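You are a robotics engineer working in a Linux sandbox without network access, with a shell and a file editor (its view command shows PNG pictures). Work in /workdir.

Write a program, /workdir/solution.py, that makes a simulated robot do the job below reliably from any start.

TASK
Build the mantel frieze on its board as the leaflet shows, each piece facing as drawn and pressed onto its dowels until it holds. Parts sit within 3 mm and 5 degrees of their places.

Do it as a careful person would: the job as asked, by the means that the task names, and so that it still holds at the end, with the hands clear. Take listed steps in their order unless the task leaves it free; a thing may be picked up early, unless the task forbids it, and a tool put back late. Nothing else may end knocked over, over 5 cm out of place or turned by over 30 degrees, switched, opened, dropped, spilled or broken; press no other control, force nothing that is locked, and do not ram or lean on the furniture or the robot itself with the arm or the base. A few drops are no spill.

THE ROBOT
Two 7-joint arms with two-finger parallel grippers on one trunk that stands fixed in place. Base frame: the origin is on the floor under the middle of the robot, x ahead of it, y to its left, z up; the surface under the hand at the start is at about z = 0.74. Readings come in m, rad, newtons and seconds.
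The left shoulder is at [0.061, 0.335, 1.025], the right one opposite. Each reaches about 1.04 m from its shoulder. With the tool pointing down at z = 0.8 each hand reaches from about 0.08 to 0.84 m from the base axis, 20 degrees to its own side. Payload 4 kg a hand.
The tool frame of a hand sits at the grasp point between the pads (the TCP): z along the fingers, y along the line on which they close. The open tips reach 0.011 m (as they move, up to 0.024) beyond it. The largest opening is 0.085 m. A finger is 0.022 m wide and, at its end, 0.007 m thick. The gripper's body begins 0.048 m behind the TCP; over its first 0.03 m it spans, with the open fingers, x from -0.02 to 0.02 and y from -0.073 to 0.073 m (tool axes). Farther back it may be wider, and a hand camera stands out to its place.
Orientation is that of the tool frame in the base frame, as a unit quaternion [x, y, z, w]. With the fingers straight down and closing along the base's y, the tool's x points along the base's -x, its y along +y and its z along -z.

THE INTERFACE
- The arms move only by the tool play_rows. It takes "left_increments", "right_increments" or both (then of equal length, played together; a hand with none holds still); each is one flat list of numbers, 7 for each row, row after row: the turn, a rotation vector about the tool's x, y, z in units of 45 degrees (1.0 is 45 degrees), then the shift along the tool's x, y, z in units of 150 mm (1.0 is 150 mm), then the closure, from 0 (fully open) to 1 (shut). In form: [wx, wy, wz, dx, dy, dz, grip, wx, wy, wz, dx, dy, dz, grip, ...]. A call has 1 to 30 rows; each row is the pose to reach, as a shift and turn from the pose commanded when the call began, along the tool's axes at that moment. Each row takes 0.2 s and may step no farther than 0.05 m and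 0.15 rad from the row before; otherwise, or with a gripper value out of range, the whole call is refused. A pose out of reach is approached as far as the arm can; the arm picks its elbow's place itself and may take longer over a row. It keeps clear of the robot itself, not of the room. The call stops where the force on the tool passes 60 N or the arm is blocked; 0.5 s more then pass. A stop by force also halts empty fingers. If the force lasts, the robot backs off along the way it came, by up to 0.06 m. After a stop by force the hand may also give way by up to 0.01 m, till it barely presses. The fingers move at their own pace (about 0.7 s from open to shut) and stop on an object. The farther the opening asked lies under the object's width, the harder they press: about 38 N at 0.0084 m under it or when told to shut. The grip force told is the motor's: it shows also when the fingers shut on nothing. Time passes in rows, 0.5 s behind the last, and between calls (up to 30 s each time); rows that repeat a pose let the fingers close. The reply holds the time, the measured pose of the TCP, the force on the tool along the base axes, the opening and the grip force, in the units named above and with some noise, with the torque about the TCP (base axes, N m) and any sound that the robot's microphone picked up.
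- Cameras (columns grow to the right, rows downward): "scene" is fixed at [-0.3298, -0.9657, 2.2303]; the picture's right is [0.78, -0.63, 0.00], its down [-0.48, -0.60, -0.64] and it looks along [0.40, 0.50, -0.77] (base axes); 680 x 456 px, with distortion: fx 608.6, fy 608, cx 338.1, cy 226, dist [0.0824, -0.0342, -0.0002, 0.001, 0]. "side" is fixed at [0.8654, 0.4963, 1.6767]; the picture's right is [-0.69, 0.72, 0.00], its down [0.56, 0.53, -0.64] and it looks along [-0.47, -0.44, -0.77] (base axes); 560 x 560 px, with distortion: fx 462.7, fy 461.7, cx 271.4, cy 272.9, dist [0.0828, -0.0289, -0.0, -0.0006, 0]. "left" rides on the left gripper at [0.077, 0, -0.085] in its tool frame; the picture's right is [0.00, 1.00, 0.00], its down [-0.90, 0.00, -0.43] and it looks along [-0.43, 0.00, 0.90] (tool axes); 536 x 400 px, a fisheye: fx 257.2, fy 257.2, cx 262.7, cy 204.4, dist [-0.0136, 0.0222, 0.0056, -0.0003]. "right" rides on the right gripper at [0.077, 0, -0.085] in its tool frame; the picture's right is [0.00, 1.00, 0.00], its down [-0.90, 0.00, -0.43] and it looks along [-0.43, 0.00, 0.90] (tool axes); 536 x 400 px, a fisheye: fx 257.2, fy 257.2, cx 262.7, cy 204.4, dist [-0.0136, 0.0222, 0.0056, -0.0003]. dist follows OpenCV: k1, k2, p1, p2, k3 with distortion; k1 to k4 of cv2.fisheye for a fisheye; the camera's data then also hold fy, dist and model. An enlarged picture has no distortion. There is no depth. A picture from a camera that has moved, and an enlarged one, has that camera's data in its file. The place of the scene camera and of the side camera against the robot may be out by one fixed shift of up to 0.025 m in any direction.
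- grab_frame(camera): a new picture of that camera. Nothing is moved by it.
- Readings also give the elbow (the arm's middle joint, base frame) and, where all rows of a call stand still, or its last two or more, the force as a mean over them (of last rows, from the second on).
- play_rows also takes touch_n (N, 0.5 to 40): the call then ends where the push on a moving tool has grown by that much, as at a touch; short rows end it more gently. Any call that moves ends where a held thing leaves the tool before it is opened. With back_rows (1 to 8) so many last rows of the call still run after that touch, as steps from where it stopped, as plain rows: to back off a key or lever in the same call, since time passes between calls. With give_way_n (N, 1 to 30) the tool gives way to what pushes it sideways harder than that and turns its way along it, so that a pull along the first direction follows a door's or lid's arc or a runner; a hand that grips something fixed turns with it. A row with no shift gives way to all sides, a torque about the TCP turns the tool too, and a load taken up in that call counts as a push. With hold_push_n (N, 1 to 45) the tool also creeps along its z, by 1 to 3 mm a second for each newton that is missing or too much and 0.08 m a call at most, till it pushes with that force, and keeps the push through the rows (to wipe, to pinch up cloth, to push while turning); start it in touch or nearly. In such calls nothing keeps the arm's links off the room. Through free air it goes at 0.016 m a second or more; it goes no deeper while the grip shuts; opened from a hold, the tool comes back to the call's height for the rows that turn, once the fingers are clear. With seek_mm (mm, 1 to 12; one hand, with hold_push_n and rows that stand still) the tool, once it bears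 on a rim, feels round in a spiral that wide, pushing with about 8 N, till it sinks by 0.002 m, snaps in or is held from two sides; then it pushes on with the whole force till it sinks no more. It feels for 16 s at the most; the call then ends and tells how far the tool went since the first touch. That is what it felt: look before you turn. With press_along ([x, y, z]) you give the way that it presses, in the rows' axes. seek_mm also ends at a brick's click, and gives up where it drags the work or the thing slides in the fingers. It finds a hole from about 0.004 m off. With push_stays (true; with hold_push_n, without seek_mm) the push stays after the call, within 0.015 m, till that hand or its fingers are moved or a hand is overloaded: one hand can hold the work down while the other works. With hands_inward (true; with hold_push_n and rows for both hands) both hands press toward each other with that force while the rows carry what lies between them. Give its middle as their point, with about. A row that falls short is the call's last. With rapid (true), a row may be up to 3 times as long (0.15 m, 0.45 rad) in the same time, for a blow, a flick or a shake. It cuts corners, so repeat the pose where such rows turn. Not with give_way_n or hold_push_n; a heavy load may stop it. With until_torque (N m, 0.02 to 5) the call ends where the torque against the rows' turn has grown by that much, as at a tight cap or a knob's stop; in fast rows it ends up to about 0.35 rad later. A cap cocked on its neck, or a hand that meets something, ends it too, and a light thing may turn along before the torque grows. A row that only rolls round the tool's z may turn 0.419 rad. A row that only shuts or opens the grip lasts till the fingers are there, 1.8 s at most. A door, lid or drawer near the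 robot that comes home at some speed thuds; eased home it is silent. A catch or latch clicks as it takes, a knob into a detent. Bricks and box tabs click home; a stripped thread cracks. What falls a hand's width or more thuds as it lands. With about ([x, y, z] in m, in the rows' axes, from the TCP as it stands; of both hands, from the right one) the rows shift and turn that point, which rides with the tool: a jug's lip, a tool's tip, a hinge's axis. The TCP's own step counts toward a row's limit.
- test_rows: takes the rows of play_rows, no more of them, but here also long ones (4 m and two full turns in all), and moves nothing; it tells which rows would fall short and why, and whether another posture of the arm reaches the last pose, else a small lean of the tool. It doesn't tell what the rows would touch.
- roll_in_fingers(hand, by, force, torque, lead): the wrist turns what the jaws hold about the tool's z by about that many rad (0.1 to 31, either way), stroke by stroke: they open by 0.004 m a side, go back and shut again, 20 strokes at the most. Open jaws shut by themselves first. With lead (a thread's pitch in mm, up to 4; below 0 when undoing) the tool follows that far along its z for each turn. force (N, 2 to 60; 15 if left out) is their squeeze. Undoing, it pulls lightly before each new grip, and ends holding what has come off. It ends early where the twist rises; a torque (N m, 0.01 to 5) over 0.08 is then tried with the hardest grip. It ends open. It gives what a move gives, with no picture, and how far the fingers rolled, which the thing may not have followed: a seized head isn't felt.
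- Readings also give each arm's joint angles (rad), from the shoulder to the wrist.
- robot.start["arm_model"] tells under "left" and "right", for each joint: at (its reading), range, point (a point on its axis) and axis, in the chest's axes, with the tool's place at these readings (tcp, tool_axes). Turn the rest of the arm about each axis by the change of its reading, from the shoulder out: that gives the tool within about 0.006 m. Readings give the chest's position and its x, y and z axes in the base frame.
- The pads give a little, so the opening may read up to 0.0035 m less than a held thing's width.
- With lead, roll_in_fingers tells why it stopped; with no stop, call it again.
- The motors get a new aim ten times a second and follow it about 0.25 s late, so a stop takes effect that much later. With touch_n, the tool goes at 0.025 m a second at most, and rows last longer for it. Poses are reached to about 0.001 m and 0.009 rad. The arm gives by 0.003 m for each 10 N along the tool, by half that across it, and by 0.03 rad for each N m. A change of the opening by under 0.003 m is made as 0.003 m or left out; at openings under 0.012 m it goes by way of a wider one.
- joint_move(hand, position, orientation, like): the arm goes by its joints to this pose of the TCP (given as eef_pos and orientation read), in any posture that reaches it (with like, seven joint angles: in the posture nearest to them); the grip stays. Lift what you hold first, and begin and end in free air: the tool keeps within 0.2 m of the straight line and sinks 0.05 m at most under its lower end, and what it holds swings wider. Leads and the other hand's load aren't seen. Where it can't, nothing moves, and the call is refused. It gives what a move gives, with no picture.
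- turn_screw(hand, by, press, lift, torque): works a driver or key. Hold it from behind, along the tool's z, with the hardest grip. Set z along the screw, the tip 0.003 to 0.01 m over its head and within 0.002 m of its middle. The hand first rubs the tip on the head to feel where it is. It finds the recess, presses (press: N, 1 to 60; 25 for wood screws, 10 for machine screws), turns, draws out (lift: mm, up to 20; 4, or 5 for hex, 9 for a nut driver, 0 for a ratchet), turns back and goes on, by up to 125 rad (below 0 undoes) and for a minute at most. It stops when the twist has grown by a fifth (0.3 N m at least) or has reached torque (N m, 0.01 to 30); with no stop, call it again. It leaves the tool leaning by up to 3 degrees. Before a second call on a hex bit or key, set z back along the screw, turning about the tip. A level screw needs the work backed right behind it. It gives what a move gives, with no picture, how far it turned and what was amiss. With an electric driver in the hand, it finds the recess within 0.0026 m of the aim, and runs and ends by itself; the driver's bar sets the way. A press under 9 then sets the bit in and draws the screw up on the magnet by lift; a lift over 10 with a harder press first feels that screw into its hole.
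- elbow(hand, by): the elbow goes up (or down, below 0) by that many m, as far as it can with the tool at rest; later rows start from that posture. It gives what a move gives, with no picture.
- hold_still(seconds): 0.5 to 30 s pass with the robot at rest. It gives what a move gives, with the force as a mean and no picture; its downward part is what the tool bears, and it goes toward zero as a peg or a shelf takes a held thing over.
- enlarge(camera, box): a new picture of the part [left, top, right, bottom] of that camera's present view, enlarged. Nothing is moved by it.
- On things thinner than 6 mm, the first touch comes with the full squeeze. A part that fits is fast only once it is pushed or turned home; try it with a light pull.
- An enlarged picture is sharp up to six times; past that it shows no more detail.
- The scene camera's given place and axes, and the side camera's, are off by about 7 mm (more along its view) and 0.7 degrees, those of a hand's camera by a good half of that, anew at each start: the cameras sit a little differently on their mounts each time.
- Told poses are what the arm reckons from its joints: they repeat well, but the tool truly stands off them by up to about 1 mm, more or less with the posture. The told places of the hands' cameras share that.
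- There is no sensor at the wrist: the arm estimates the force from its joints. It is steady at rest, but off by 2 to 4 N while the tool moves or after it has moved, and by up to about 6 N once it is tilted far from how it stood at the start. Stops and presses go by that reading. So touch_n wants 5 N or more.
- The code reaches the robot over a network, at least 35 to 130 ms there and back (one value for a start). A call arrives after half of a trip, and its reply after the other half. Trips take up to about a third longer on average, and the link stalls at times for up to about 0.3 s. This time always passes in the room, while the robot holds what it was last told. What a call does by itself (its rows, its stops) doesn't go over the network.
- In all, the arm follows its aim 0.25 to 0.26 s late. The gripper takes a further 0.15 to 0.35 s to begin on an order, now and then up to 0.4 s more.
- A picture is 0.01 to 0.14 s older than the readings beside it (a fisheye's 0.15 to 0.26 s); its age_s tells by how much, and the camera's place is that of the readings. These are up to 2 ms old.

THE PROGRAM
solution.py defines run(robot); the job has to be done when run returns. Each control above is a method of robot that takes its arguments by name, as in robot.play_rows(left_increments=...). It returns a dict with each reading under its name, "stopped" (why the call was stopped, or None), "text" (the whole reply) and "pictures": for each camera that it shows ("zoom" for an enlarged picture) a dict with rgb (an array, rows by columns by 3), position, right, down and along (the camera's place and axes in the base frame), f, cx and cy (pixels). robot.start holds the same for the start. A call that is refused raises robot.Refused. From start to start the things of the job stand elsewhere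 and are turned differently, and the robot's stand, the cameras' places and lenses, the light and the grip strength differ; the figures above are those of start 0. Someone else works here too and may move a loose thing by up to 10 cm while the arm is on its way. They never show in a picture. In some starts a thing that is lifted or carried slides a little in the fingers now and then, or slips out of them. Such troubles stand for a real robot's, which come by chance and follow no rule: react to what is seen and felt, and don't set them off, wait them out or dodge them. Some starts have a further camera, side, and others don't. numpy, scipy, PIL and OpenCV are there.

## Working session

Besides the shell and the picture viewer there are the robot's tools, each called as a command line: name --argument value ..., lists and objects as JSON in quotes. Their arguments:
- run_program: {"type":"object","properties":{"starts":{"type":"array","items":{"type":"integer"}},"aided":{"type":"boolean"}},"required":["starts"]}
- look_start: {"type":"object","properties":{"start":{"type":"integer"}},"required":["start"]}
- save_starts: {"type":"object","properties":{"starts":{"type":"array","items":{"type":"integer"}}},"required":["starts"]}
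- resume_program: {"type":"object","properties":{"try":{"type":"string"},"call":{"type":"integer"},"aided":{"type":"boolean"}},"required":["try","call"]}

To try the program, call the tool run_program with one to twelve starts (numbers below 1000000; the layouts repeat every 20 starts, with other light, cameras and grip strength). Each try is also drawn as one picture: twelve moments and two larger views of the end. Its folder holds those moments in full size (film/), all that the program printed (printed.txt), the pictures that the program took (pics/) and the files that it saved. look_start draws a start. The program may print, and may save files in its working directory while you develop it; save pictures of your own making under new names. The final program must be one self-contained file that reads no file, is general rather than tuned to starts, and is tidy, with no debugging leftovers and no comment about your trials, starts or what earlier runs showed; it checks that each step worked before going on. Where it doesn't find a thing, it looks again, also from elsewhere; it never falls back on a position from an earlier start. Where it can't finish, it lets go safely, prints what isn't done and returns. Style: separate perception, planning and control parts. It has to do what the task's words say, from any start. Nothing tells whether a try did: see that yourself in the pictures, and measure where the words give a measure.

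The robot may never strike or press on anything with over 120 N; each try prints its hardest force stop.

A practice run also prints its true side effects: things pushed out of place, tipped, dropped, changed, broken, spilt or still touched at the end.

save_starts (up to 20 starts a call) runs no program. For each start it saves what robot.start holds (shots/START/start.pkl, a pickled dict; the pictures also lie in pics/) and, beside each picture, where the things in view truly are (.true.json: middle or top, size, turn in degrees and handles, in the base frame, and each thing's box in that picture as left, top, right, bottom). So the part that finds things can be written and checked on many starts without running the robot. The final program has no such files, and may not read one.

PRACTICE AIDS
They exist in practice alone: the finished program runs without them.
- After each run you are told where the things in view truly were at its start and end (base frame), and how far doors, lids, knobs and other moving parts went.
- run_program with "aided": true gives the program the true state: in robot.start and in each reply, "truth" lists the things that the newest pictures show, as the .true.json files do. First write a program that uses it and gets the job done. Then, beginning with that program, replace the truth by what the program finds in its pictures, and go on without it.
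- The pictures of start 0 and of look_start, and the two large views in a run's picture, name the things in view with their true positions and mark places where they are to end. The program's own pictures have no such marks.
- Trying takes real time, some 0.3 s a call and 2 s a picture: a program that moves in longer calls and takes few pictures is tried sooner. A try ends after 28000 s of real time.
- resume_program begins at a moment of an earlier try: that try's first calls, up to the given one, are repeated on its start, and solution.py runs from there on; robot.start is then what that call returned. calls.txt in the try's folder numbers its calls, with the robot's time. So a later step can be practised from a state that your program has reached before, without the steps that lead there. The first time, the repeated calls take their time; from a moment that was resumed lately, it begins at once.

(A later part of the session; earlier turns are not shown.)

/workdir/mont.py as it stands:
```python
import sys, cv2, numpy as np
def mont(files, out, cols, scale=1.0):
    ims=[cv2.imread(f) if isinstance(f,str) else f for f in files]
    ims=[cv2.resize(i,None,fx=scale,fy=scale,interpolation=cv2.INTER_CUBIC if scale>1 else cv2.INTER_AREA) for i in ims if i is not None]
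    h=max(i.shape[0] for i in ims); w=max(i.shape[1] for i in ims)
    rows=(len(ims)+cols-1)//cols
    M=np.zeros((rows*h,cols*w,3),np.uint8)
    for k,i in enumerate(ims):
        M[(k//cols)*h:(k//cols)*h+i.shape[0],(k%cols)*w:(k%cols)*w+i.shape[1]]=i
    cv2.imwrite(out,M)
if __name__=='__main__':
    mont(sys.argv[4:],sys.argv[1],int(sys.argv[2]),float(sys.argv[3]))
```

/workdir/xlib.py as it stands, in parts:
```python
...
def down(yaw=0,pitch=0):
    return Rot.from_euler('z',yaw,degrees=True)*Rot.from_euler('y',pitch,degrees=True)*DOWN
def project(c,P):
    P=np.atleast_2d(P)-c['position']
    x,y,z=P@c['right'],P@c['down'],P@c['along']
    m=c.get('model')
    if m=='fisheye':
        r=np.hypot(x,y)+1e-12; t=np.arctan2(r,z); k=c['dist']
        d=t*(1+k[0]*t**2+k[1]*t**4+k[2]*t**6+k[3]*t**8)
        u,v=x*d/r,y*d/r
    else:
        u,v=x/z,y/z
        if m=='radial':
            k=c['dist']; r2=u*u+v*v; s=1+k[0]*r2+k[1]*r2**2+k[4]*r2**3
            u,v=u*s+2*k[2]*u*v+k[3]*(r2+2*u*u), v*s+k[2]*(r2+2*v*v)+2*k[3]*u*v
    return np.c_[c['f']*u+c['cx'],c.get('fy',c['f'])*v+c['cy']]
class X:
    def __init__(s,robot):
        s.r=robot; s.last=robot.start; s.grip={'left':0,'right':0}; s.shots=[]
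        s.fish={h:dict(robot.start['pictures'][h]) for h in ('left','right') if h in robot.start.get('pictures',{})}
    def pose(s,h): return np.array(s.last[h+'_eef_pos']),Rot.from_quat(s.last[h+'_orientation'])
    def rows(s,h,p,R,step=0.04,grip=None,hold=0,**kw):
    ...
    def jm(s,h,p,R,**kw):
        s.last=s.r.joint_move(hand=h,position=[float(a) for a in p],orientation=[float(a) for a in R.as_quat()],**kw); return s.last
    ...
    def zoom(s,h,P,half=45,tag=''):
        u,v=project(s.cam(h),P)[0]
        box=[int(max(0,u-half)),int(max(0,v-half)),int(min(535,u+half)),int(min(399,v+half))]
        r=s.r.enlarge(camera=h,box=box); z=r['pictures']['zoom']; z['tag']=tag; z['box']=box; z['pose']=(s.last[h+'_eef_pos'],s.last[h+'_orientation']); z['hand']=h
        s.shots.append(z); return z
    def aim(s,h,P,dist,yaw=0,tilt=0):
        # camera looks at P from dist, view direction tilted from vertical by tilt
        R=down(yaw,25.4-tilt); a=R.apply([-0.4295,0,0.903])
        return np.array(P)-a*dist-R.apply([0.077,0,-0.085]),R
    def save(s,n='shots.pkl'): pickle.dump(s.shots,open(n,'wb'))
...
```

View /workdir/v/a.png

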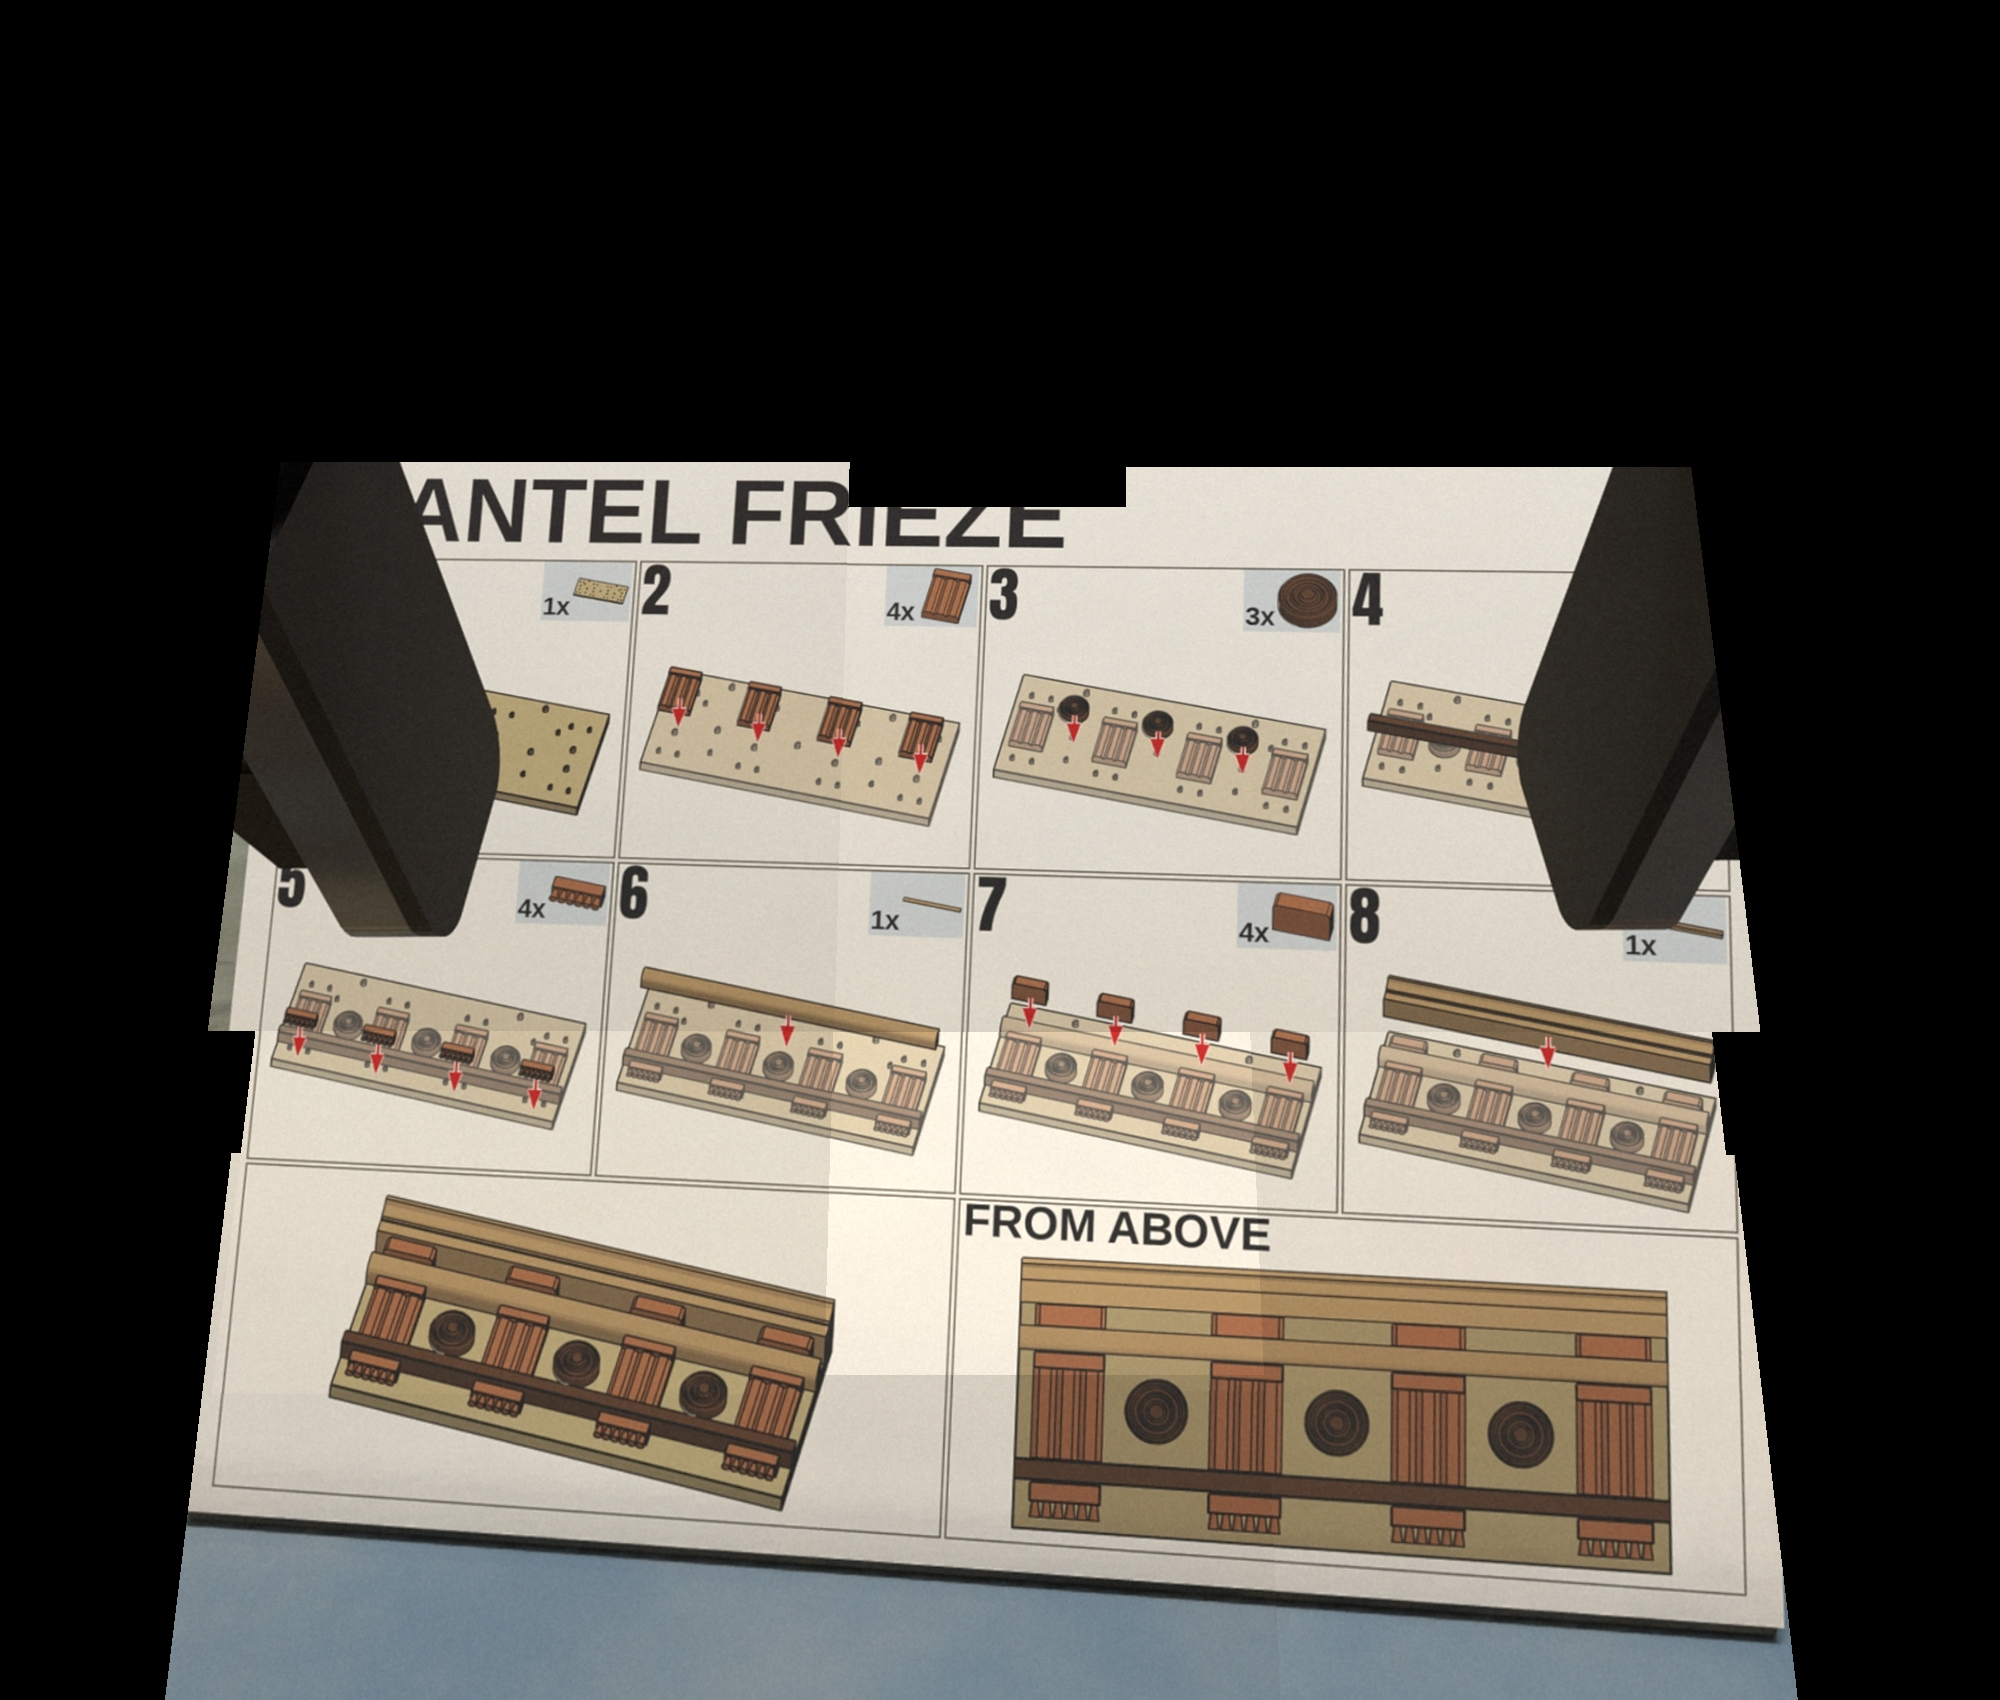

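```bash
cd /workdir; cat > e2.py <<'E'
def run(robot):
    x=X(robot)
    def view(h,P,dist,yaw,tilt,half,tag):
        p,R=x.aim(h,P,dist,yaw,tilt)
        if p[2]<0.80: print('low',tag,p); return
        try:
            x.jm(h,p,R)
        except robot.Refused as e:
            print(tag,e); return
        x.rows(h,p,R,hold=2)
        x.zoom(h,P,half,tag)
    x.jm('right',[0.4,-0.45,1.05],down())
    G=[0.55,0.392,0.75]
    for yaw,tilt in ((0,0),(0,55),(-90,55),(-180,55)): view('left',G,0.22,yaw,tilt,50,'groove')
    for yaw,tilt in ((0,0),(-90,55)): view('left',[0.409,0.365,0.748],0.22,yaw,tilt,44,'ros')
    view('left',[0.46,0.29,0.76],0.24,-90,70,44,'cornice end')
    view('left',[0.39,0.29,0.75],0.24,-90,70,44,'ends')
    view('left',[0.46,0.26,0.76],0.24,0,0,44,'cornice top')
    view('left',[0.60,0.25,0.76],0.2,-45,60,44,'dowels')
    x.jm('left',[0.4,0.45,1.05],down())
    T=[0.581,-0.319,0.748]
    for yaw,tilt in ((64,0),(64,60),(154,60),(-26,60)): view('right',T,0.22,yaw,tilt,40,'tooth')
    T=[0.503,-0.365,0.747]
    for yaw,tilt in ((48,0),(48,60),(138,60),(-42,60)): view('right',T,0.22,yaw,tilt,44,'tall')
    x.save()
E
cat xlib.py e2.py > solution.py
```

```text
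(no output)
```

run_program --starts '[1]'

```text
start 1: the program ran to its end; ended at 131 s after 54 calls; force stops 0; side effects: none; picture: runs/004_start1/film.png
truly, at the start (base frame, m): grooved block middle [0.501, 0.645, 0.748], turned -91.0 degrees; grooved block middle [0.55, 0.392, 0.748], turned -90.0 degrees; grooved block middle [0.738, 0.544, 0.748], turned 102.0 degrees; grooved block middle [0.745, 0.384, 0.748], turned -132.0 degrees; round rosette middle [0.409, 0.365, 0.747], turned 1.0 degrees; round rosette middle [0.654, 0.441, 0.747], turned -125.0 degrees; round rosette middle [0.6, 0.576, 0.747], turned 9.0 degrees; dark flat band middle [0.36, 0.075, 0.751], turned -89.0 degrees; toothed strip middle [0.581, -0.319, 0.748], turned 64.0 degrees; toothed strip middle [0.7, -0.191, 0.748], turned -123.0 degrees; toothed strip middle [0.427, -0.397, 0.748], turned -28.0 degrees; toothed strip middle [0.631, -0.171, 0.748], turned 6.0 degrees; rounded moulding middle [0.408, 0.08, 0.753], turned -91.0 degrees; tall block middle [0.574, -0.157, 0.747], turned -105.0 degrees; tall block middle [0.511, -0.21, 0.747], turned 176.0 degrees; tall block middle [0.503, -0.365, 0.747], turned 48.0 degrees
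truly, at the end (base frame, m): grooved block middle [0.501, 0.645, 0.748], turned -91.0 degrees; grooved block middle [0.526, 0.489, 0.748], turned -92.0 degrees; grooved block middle [0.738, 0.544, 0.748], turned 102.0 degrees; grooved block middle [0.745, 0.384, 0.748], turned -132.0 degrees; round rosette middle [0.409, 0.365, 0.747], turned 1.0 degrees; round rosette middle [0.654, 0.441, 0.747], turned -125.0 degrees; round rosette middle [0.6, 0.576, 0.747], turned 9.0 degrees; dark flat band middle [0.36, 0.075, 0.751], turned -89.0 degrees; toothed strip middle [0.581, -0.319, 0.748], turned 64.0 degrees; toothed strip middle [0.7, -0.191, 0.748], turned -123.0 degrees; toothed strip middle [0.427, -0.397, 0.748], turned -28.0 degrees; toothed strip middle [0.631, -0.171, 0.748], turned 6.0 degrees; rounded moulding middle [0.408, 0.08, 0.753], turned -91.0 degrees; tall block middle [0.574, -0.157, 0.747], turned -105.0 degrees; tall block middle [0.511, -0.21, 0.747], turned 176.0 degrees; tall block middle [0.503, -0.365, 0.747], turned 48.0 degrees
tooth it found no way there; nothing moved
```

```bash
cd /workdir; cat > sv.py <<'E'
import pickle,cv2,sys,numpy as np
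from mont import mont
S=pickle.load(open(sys.argv[1]+'/shots.pkl','rb'))
idx=eval(sys.argv[4]) if len(sys.argv)>4 else range(len(S))
ims=[]
for i in idx:
    z=S[i]; im=z['rgb'][...,::-1].copy(); cv2.putText(im,f"{i} {z.get('tag','')}",(5,22),0,0.7,(0,255,255),2); ims.append(im)
mont(ims,'v/a.png',int(sys.argv[2]),float(sys.argv[3]))
E
python3 sv.py runs/004_start1 5 0.72
```

```text
(no output)
```

View /workdir/v/a.png

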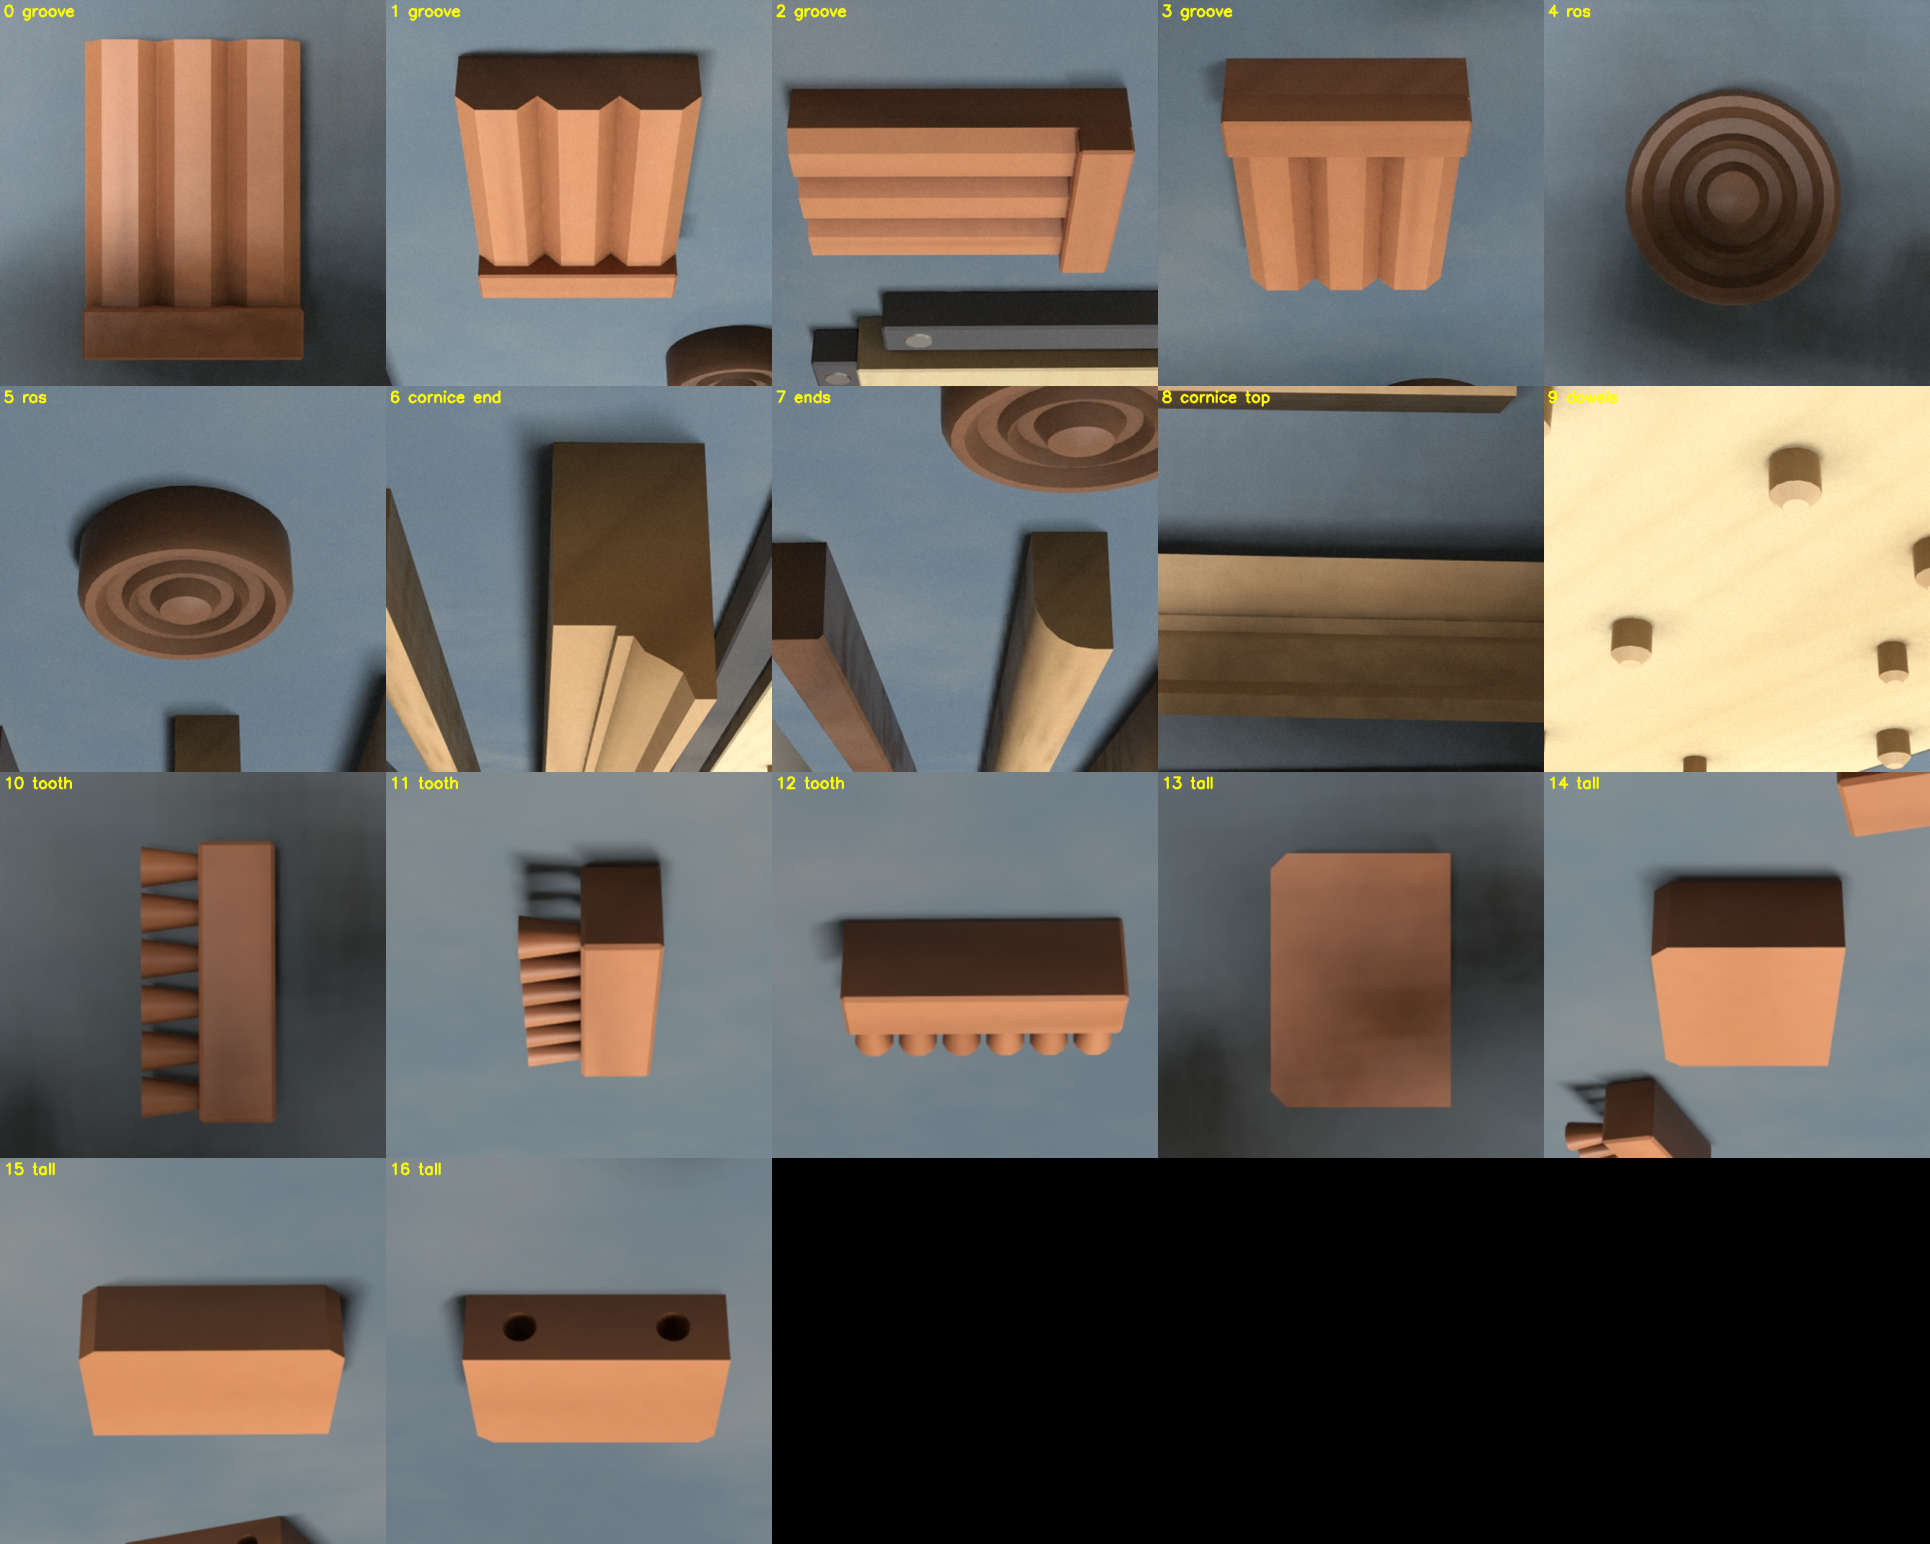

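```bash
cd /workdir; cat > top.py <<'E'
import pickle,cv2,numpy as np
from xlib import *
from mont import mont
ims=[]
for s in range(20):
    d=pickle.load(open(f'shots/{s}/start.pkl','rb'))
    res=0.0028
    xs=np.arange(0.88,0.2,-res); ys=np.arange(0.7,-0.7,-res)
    Y,Xx=np.meshgrid(ys,xs); P=np.c_[Xx.ravel(),Y.ravel(),np.full(Xx.size,0.755)]
    out=np.zeros(Xx.shape+(3,),np.uint8); best=np.full(Xx.shape,1e9)
    for h in ('left','right'):
        c=d['pictures'][h]; p=project(c,P).astype(np.float32).reshape(Xx.shape+(2,))
        im=cv2.remap(c['rgb'],p[...,0],p[...,1],cv2.INTER_LINEAR)
        sc=np.abs(Y-c['position'][1])+(im.max(-1)<45)*1.0
        m=sc<best; out[m]=im[m]; best[m]=sc[m]
    out=out[...,::-1].copy(); cv2.putText(out,str(s),(5,20),0,0.7,(0,0,255),2); ims.append(out)
    print(s,d['left_eef_pos'],d['right_eef_pos'],d['left_orientation'],d['chest position'],[ (h,d['pictures'][h]['f'],d['pictures'][h]['rgb'].shape[:2]) for h in ('left','right')], 'side' in d['pictures'])
mont(ims,'v/a.png',4,1)
E
python3 top.py
```

```text
0 [0.4427, 0.1241, 1.0676] [0.4562, -0.295, 1.0473] [0.0, 1.0, 0.0, 0.0] [0.0001, 0.0, 1.025] [('left', 257.2, (400, 536)), ('right', 257.2, (400, 536))] True
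1 [0.4738, 0.2663, 1.0706] [0.538, -0.0804, 0.9917] [0.0, 1.0, 0.0, 0.0] [-0.0, -0.0001, 1.0247] [('left', 257.2, (400, 536)), ('right', 257.2, (400, 536))] True
2 [0.4461, 0.1113, 1.0505] [0.5252, -0.2568, 1.0189] [0.0, 1.0, 0.0, 0.0] [-0.0001, 0.0, 1.0247] [('left', 257.2, (400, 536)), ('right', 257.2, (400, 536))] True
3 [0.4709, 0.2714, 1.0445] [0.5332, -0.1029, 0.9852] [0.0, 1.0, 0.0, 0.0] [0.0, 0.0002, 1.0248] [('left', 257.2, (400, 536)), ('right', 257.2, (400, 536))] True
4 [0.4854, 0.2445, 1.0648] [0.4987, -0.217, 1.0592] [0.0, 1.0, 0.0, 0.0] [0.0001, 0.0, 1.0247] [('left', 257.2, (400, 536)), ('right', 257.2, (400, 536))] True
5 [0.5003, 0.2117, 1.039] [0.485, -0.2455, 1.0154] [0.0, 1.0, 0.0, 0.0] [0.0002, -0.0001, 1.0247] [('left', 257.2, (400, 536)), ('right', 257.2, (400, 536))] True
6 [0.4962, 0.2211, 1.0265] [0.5746, -0.3692, 0.9842] [0.0, 1.0, 0.0, 0.0] [-0.0002, 0.0001, 1.0246] [('left', 257.2, (400, 536)), ('right', 257.2, (400, 536))] True
7 [0.5273, 0.1314, 0.9809] [0.4539, -0.2989, 1.0458] [0.0, 1.0, 0.0, 0.0] [0.0001, 0.0001, 1.0248] [('left', 257.2, (400, 536)), ('right', 257.2, (400, 536))] True
8 [0.5069, 0.3693, 1.0245] [0.372, -0.0547, 1.0447] [-0.001, 1.0, 0.0, 0.0] [-0.0003, -0.0001, 1.0246] [('left', 257.2, (400, 536)), ('right', 257.2, (400, 536))] True
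9 [0.4727, 0.2678, 1.0229] [0.5226, -0.1485, 0.9972] [0.0, 1.0, 0.0, 0.0] [-0.0001, 0.0001, 1.0248] [('left', 257.2, (400, 536)), ('right', 257.2, (400, 536))] True
10 [0.4436, 0.1209, 1.0419] [0.4925, -0.2307, 0.9814] [0.0, 1.0, 0.0, 0.0] [0.0001, -0.0, 1.0249] [('left', 257.2, (400, 536)), ('right', 257.2, (400, 536))] True
11 [0.5022, 0.2078, 1.0028] [0.527, -0.2307, 0.9884] [0.0, 1.0, 0.0, 0.0] [0.0002, 0.0, 1.0248] [('left', 257.2, (400, 536)), ('right', 257.2, (400, 536))] True
12 [0.5119, 0.2738, 0.9866] [0.52, -0.156, 1.0312] [0.0, 1.0, 0.0, 0.001] [0.0001, 0.0003, 1.0249] [('left', 257.2, (400, 536)), ('right', 257.2, (400, 536))] True
13 [0.536, 0.0901, 1.0022] [0.4454, -0.3116, 1.0391] [0.001, 1.0, 0.0, 0.0] [0.0001, 0.0, 1.0249] [('left', 257.2, (400, 536)), ('right', 257.2, (400, 536))] True
14 [0.5268, 0.301, 0.9942] [0.5291, -0.1237, 0.9847] [0.001, 1.0, 0.0, 0.001] [-0.0, -0.0001, 1.0248] [('left', 257.2, (400, 536)), ('right', 257.2, (400, 536))] True
15 [0.4495, 0.096, 1.0356] [0.4738, -0.266, 1.0593] [0.001, 1.0, 0.0, 0.0] [0.0, 0.0001, 1.0247] [('left', 257.2, (400, 536)), ('right', 257.2, (400, 536))] True
16 [0.4617, 0.2869, 1.0203] [0.4545, -0.068, 1.0659] [0.0, 1.0, 0.0, 0.0] [0.0002, -0.0, 1.0249] [('left', 257.2, (400, 536)), ('right', 257.2, (400, 536))] True
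17 [0.5069, 0.1955, 1.0378] [0.4173, -0.1925, 1.0724] [0.0, 1.0, 0.0, 0.0] [0.0001, -0.0, 1.0247] [('left', 257.2, (400, 536)), ('right', 257.2, (400, 536))] True
18 [0.5065, 0.1969, 1.0149] [0.4783, -0.2585, 1.0337] [0.001, 1.0, 0.0, 0.0] [0.0001, 0.0, 1.0247] [('left', 257.2, (400, 536)), ('right', 257.2, (400, 536))] True
19 [0.4743, 0.3255, 1.0875] [0.4457, -0.1134, 1.0742] [-0.001, 1.0, 0.0, 0.0] [0.0001, -0.0001, 1.0248] [('left', 257.2, (400, 536)), ('right', 257.2, (400, 536))] True
```

View /workdir/v/a.png

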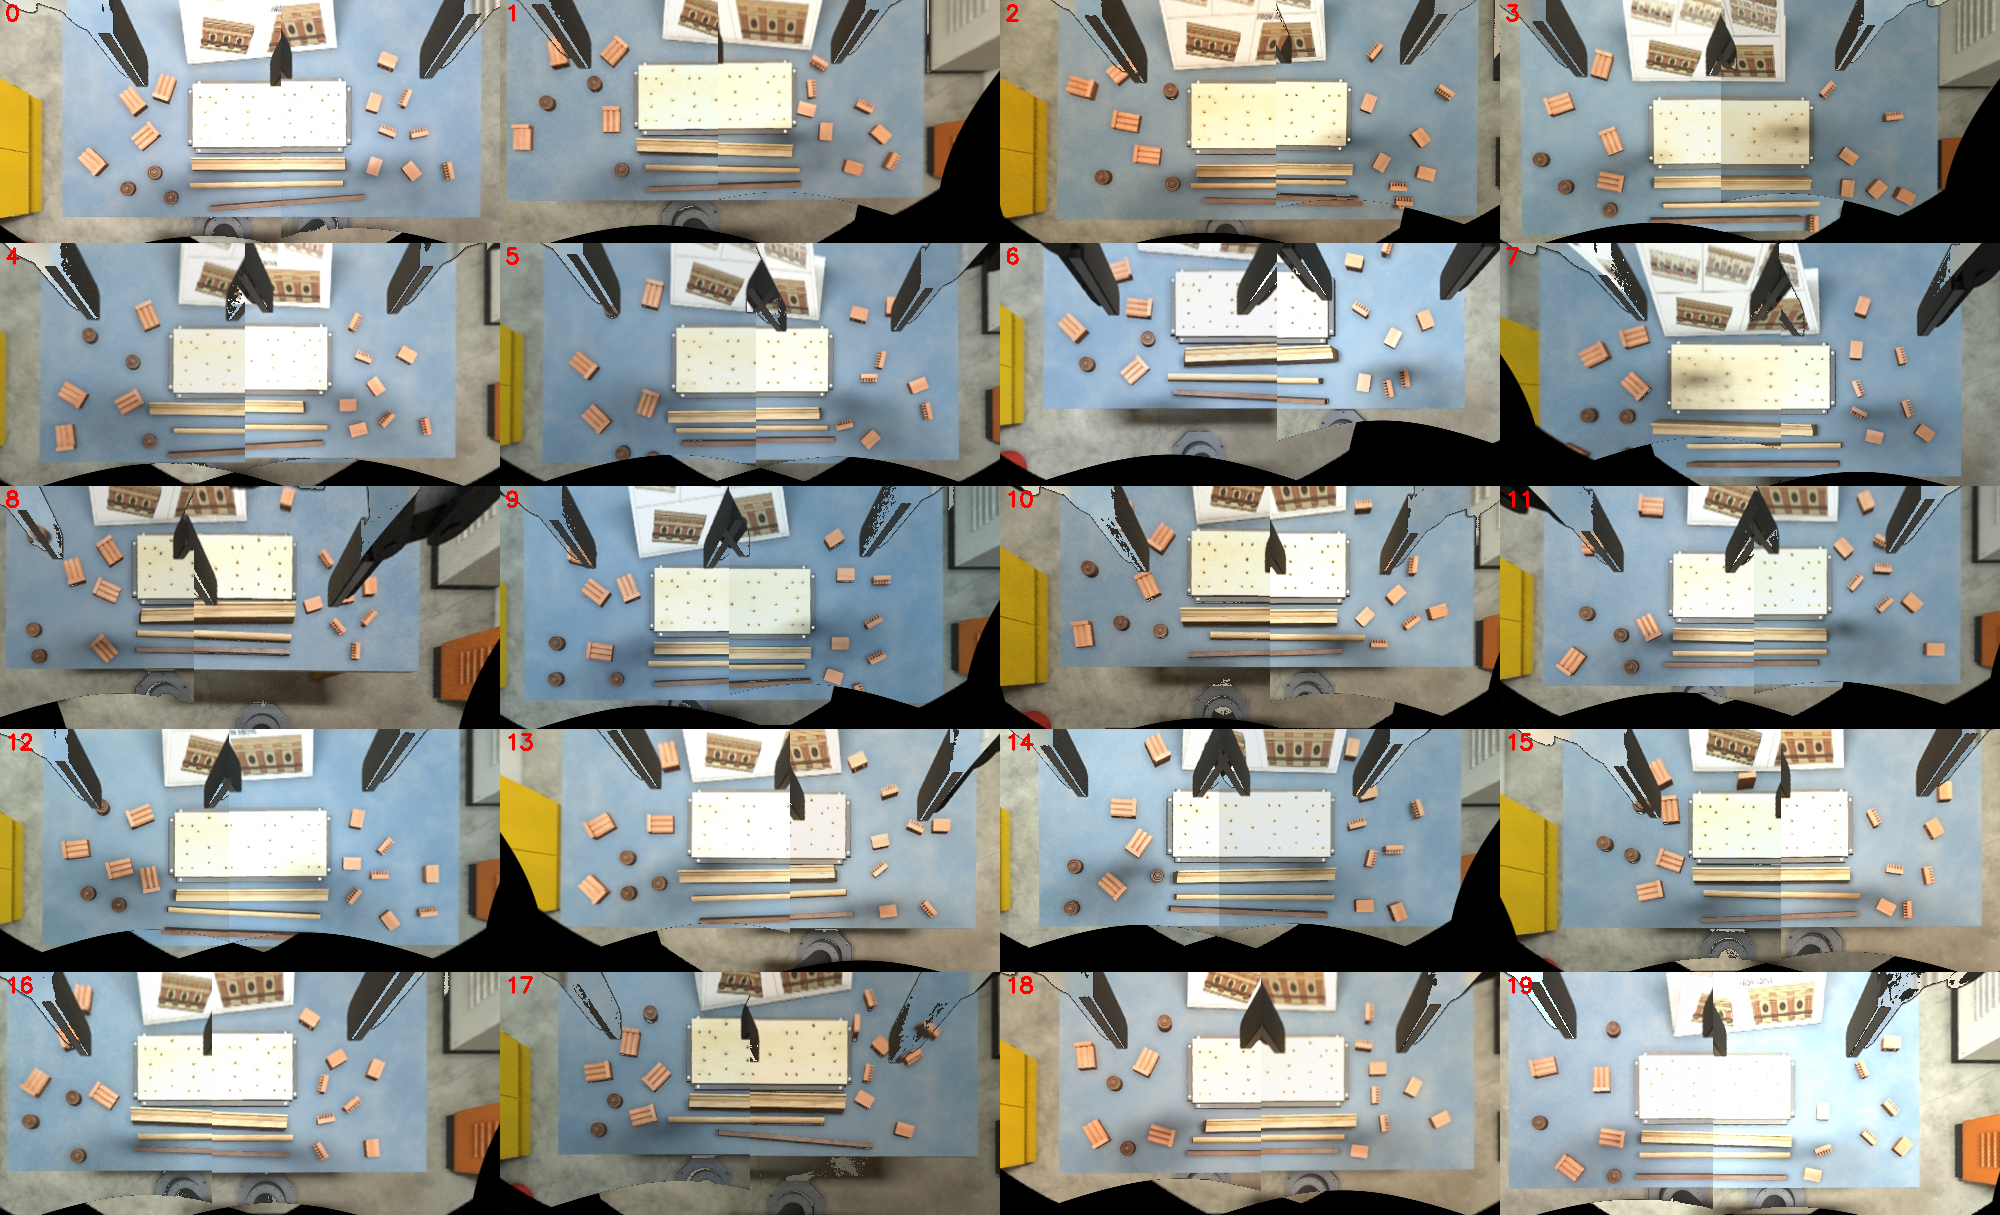

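```bash
cd /workdir; python3 - <<'E'
import json,glob,collections,numpy as np
A=collections.defaultdict(list)
for s in range(20):
    T={}
    for f in glob.glob(f'shots/{s}/pics/*.true.json'):
        for t in json.load(open(f))['things']:
            T[(t['name'],tuple(t['centre']))]=t
    for t in T.values(): A[t['name']].append(t['centre'][:2]+[t['yaw'],s,t['tilt']])
for k,v in A.items():
    v=np.array(v); print(k,v[:,:2].min(0),v[:,:2].max(0), 'maxr',np.hypot(v[:,0],v[:,1]).max().round(3))
    if 'band' in k or 'mould' in k: print(v[:,2])
    if 'tall' in k: print(v[v[:,4]==0])
E
cat > e3.py <<'E'
def run(robot):
    x=X(robot)
    B=np.array([0.612,0.07,0.765])
    def view(h,P,dist,yaw,tilt,half,tag):
        p,R=x.aim(h,P,dist,yaw,tilt)
        try:
            x.jm(h,p,R)
        except robot.Refused as e:
            print(tag,e); return
        x.rows(h,p,R,hold=2)
        x.zoom(h,P,half,tag)
        print(tag,p,x.last[h+'_joint angles'])
    x.jm('right',[0.4,-0.45,1.05],down())
    for h,sg in (('left',1),('right',-1)):
        for dy in (-0.15,-0.05,0.05,0.15):
            for yaw,tilt,d in ((0,25,0.22),(-70*sg,25,0.22),(60*sg,25,0.24)):
                view(h,B+[0,dy,0],d,yaw,tilt,110,f'{h} {dy} {yaw}')
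        x.jm(h,[0.4,0.45*sg,1.05],down())
    x.save()
E
cat xlib.py e3.py > solution.py
```

```text
grooved block [0.286 0.23 ] [0.843 0.645] maxr 0.939
round rosette [0.283 0.219] [0.811 0.624] maxr 0.971
dark flat band [ 0.26  -0.123] [0.454 0.11 ] maxr 0.454
[-86. -89. -91. -90. -87. -90. -93. -90. -91. -88. -88.  90. -92. -87.
 -92. -88. -92. -95. -90. -90.]
toothed strip [ 0.244 -0.549] [ 0.876 -0.171] maxr 0.955
rounded moulding [ 0.302 -0.103] [0.503 0.102] maxr 0.503
[-89. -91. -90. -90. -90. -90. -91. -90. -92. -90. -91. -90. -93. -88.
 -90. -92. -90. -90. -90. -90.]
tall block [ 0.31  -0.542] [0.867 0.016] maxr 0.897
[[ 7.34e-01  1.60e-02  9.60e+01  1.50e+01  0.00e+00]
 [ 7.28e-01 -2.88e-01 -1.00e+00  1.70e+01  0.00e+00]]
```

run_program --starts '[1]'

```text
start 1: the program ran to its end; ended at 246 s after 69 calls; force stops 0; side effects: none; picture: runs/005_start1/film.png
truly, at the start (base frame, m): grooved block middle [0.501, 0.645, 0.748], turned -91.0 degrees; grooved block middle [0.55, 0.392, 0.748], turned -90.0 degrees; grooved block middle [0.738, 0.544, 0.748], turned 102.0 degrees; grooved block middle [0.745, 0.384, 0.748], turned -132.0 degrees; round rosette middle [0.409, 0.365, 0.747], turned 1.0 degrees; round rosette middle [0.654, 0.441, 0.747], turned -125.0 degrees; round rosette middle [0.6, 0.576, 0.747], turned 9.0 degrees; dark flat band middle [0.36, 0.075, 0.751], turned -89.0 degrees; toothed strip middle [0.581, -0.319, 0.748], turned 64.0 degrees; toothed strip middle [0.7, -0.191, 0.748], turned -123.0 degrees; toothed strip middle [0.427, -0.397, 0.748], turned -28.0 degrees; toothed strip middle [0.631, -0.171, 0.748], turned 6.0 degrees; rounded moulding middle [0.408, 0.08, 0.753], turned -91.0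 degrees; tall block middle [0.574, -0.157, 0.747], turned -105.0 degrees; tall block middle [0.511, -0.21, 0.747], turned 176.0 degrees; tall block middle [0.503, -0.365, 0.747], turned 48.0 degrees
truly, at the end (base frame, m): grooved block middle [0.501, 0.645, 0.748], turned -91.0 degrees; grooved block middle [0.55, 0.392, 0.748], turned -90.0 degrees; grooved block middle [0.738, 0.544, 0.748], turned 102.0 degrees; grooved block middle [0.745, 0.384, 0.748], turned -132.0 degrees; round rosette middle [0.409, 0.365, 0.747], turned 1.0 degrees; round rosette middle [0.654, 0.441, 0.747], turned -125.0 degrees; round rosette middle [0.6, 0.576, 0.747], turned 9.0 degrees; dark flat band middle [0.36, 0.075, 0.751], turned -89.0 degrees; toothed strip middle [0.581, -0.319, 0.748], turned 64.0 degrees; toothed strip middle [0.7, -0.191, 0.748], turned -123.0 degrees; toothed strip middle [0.427, -0.397, 0.748], turned -28.0 degrees; toothed strip middle [0.631, -0.171, 0.748], turned 6.0 degrees; rounded moulding middle [0.408, 0.08, 0.753], turned -91.0 degrees; tall block middle [0.574, -0.157, 0.747], turned -105.0 degrees; tall block middle [0.511, -0.21, 0.747], turned 176.0 degrees; tall block middle [0.503, -0.365, 0.747], turned 48.0 degrees
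left -0.15 0 [ 0.5953 -0.08    0.8788] [0.55, 1.077, -0.368, 0.656, 0.321, 1.449, 2.37]
left -0.15 -70 [ 0.6063 -0.0643  0.8788] [0.78, 1.07, 0.536, 0.681, -0.457, 1.471, -2.365]
left -0.15 60 [ 0.5994 -0.1018  0.8969] [0.62, 1.124, -0.253, 0.468, 0.222, 1.564, 1.361]
left -0.05 0 [0.5953 0.02   0.8788] [0.251, 0.972, -0.67, 1.016, 0.55, 1.314, 2.316]
left -0.05 -70 [0.6063 0.0357 0.8788] [0.754, 0.932, 0.621, 1.037, -0.499, 1.312, -2.131]
left -0.05 60 [ 0.5994 -0.0018  0.8969] [0.349, 0.963, -0.532, 0.906, 0.429, 1.367, 1.326]
left 0.05 0 [0.5953 0.12   0.8788] [-0.012, 0.923, -0.824, 1.232, 0.654, 1.257, 2.34]
left 0.05 -70 [0.6063 0.1357 0.8788] [0.485, 0.789, 0.281, 1.239, -0.213, 1.145, -2.114]
left 0.05 60 [0.5994 0.0982 0.8969] [0.099, 0.878, -0.665, 1.155, 0.513, 1.269, 1.37]
left 0.15 0 [0.5953 0.22   0.8788] [-0.309, 0.993, -1.11, 1.346, 0.878, 1.333, 2.334]
left 0.15 -70 [0.6063 0.2357 0.8788] [0.159, 0.728, -0.017, 1.344, 0.014, 1.073, -2.093]
left 0.15 60 [0.5994 0.1982 0.8969] [-0.143, 0.836, -0.761, 1.3, 0.574, 1.223, 1.452]
right -0.15 0 [ 0.5953 -0.08    0.8788] [0.108, 0.923, -0.726, 1.162, 0.586, 1.258, 2.342]
right -0.15 70 [ 0.6063 -0.0957  0.8788] [0.559, 0.82, 0.312, 1.178, -0.241, 1.176, -2.166]
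right -0.15 -60 [ 0.5994 -0.0582  0.8969] [0.185, 0.904, -0.642, 1.084, 0.503, 1.293, 1.335]
right -0.05 0 [0.5953 0.02   0.8788] [0.401, 0.986, -0.476, 0.895, 0.4, 1.342, 2.367]
right -0.05 70 [0.6063 0.0043 0.8788] [0.763, 0.97, 0.564, 0.929, -0.464, 1.351, -2.232]
right -0.05 -60 [0.5994 0.0418 0.8969] [0.422, 1.028, -0.564, 0.77, 0.475, 1.438, 1.292]
right 0.05 0 [0.5953 0.12   0.8788] [0.635, 1.197, -0.386, 0.384, 0.356, 1.595, 2.37]
right 0.05 70 [0.6063 0.1043 0.8788] [0.771, 1.168, 0.525, 0.443, -0.475, 1.588, -2.48]
right 0.05 -60 [0.5994 0.1418 0.8969] [0.703, 1.314, -0.609, 0.047, 0.592, 1.778, 1.365]
right 0.15 0 it found no way there; nothing moved
right 0.15 70 it found no way there; nothing moved
right 0.15 -60 it found no way there; nothing moved
```

```bash
cd /workdir; python3 sv.py runs/005_start1 3 1 "[0,4,8,12,16,20]"
```

```text
(no output)
```

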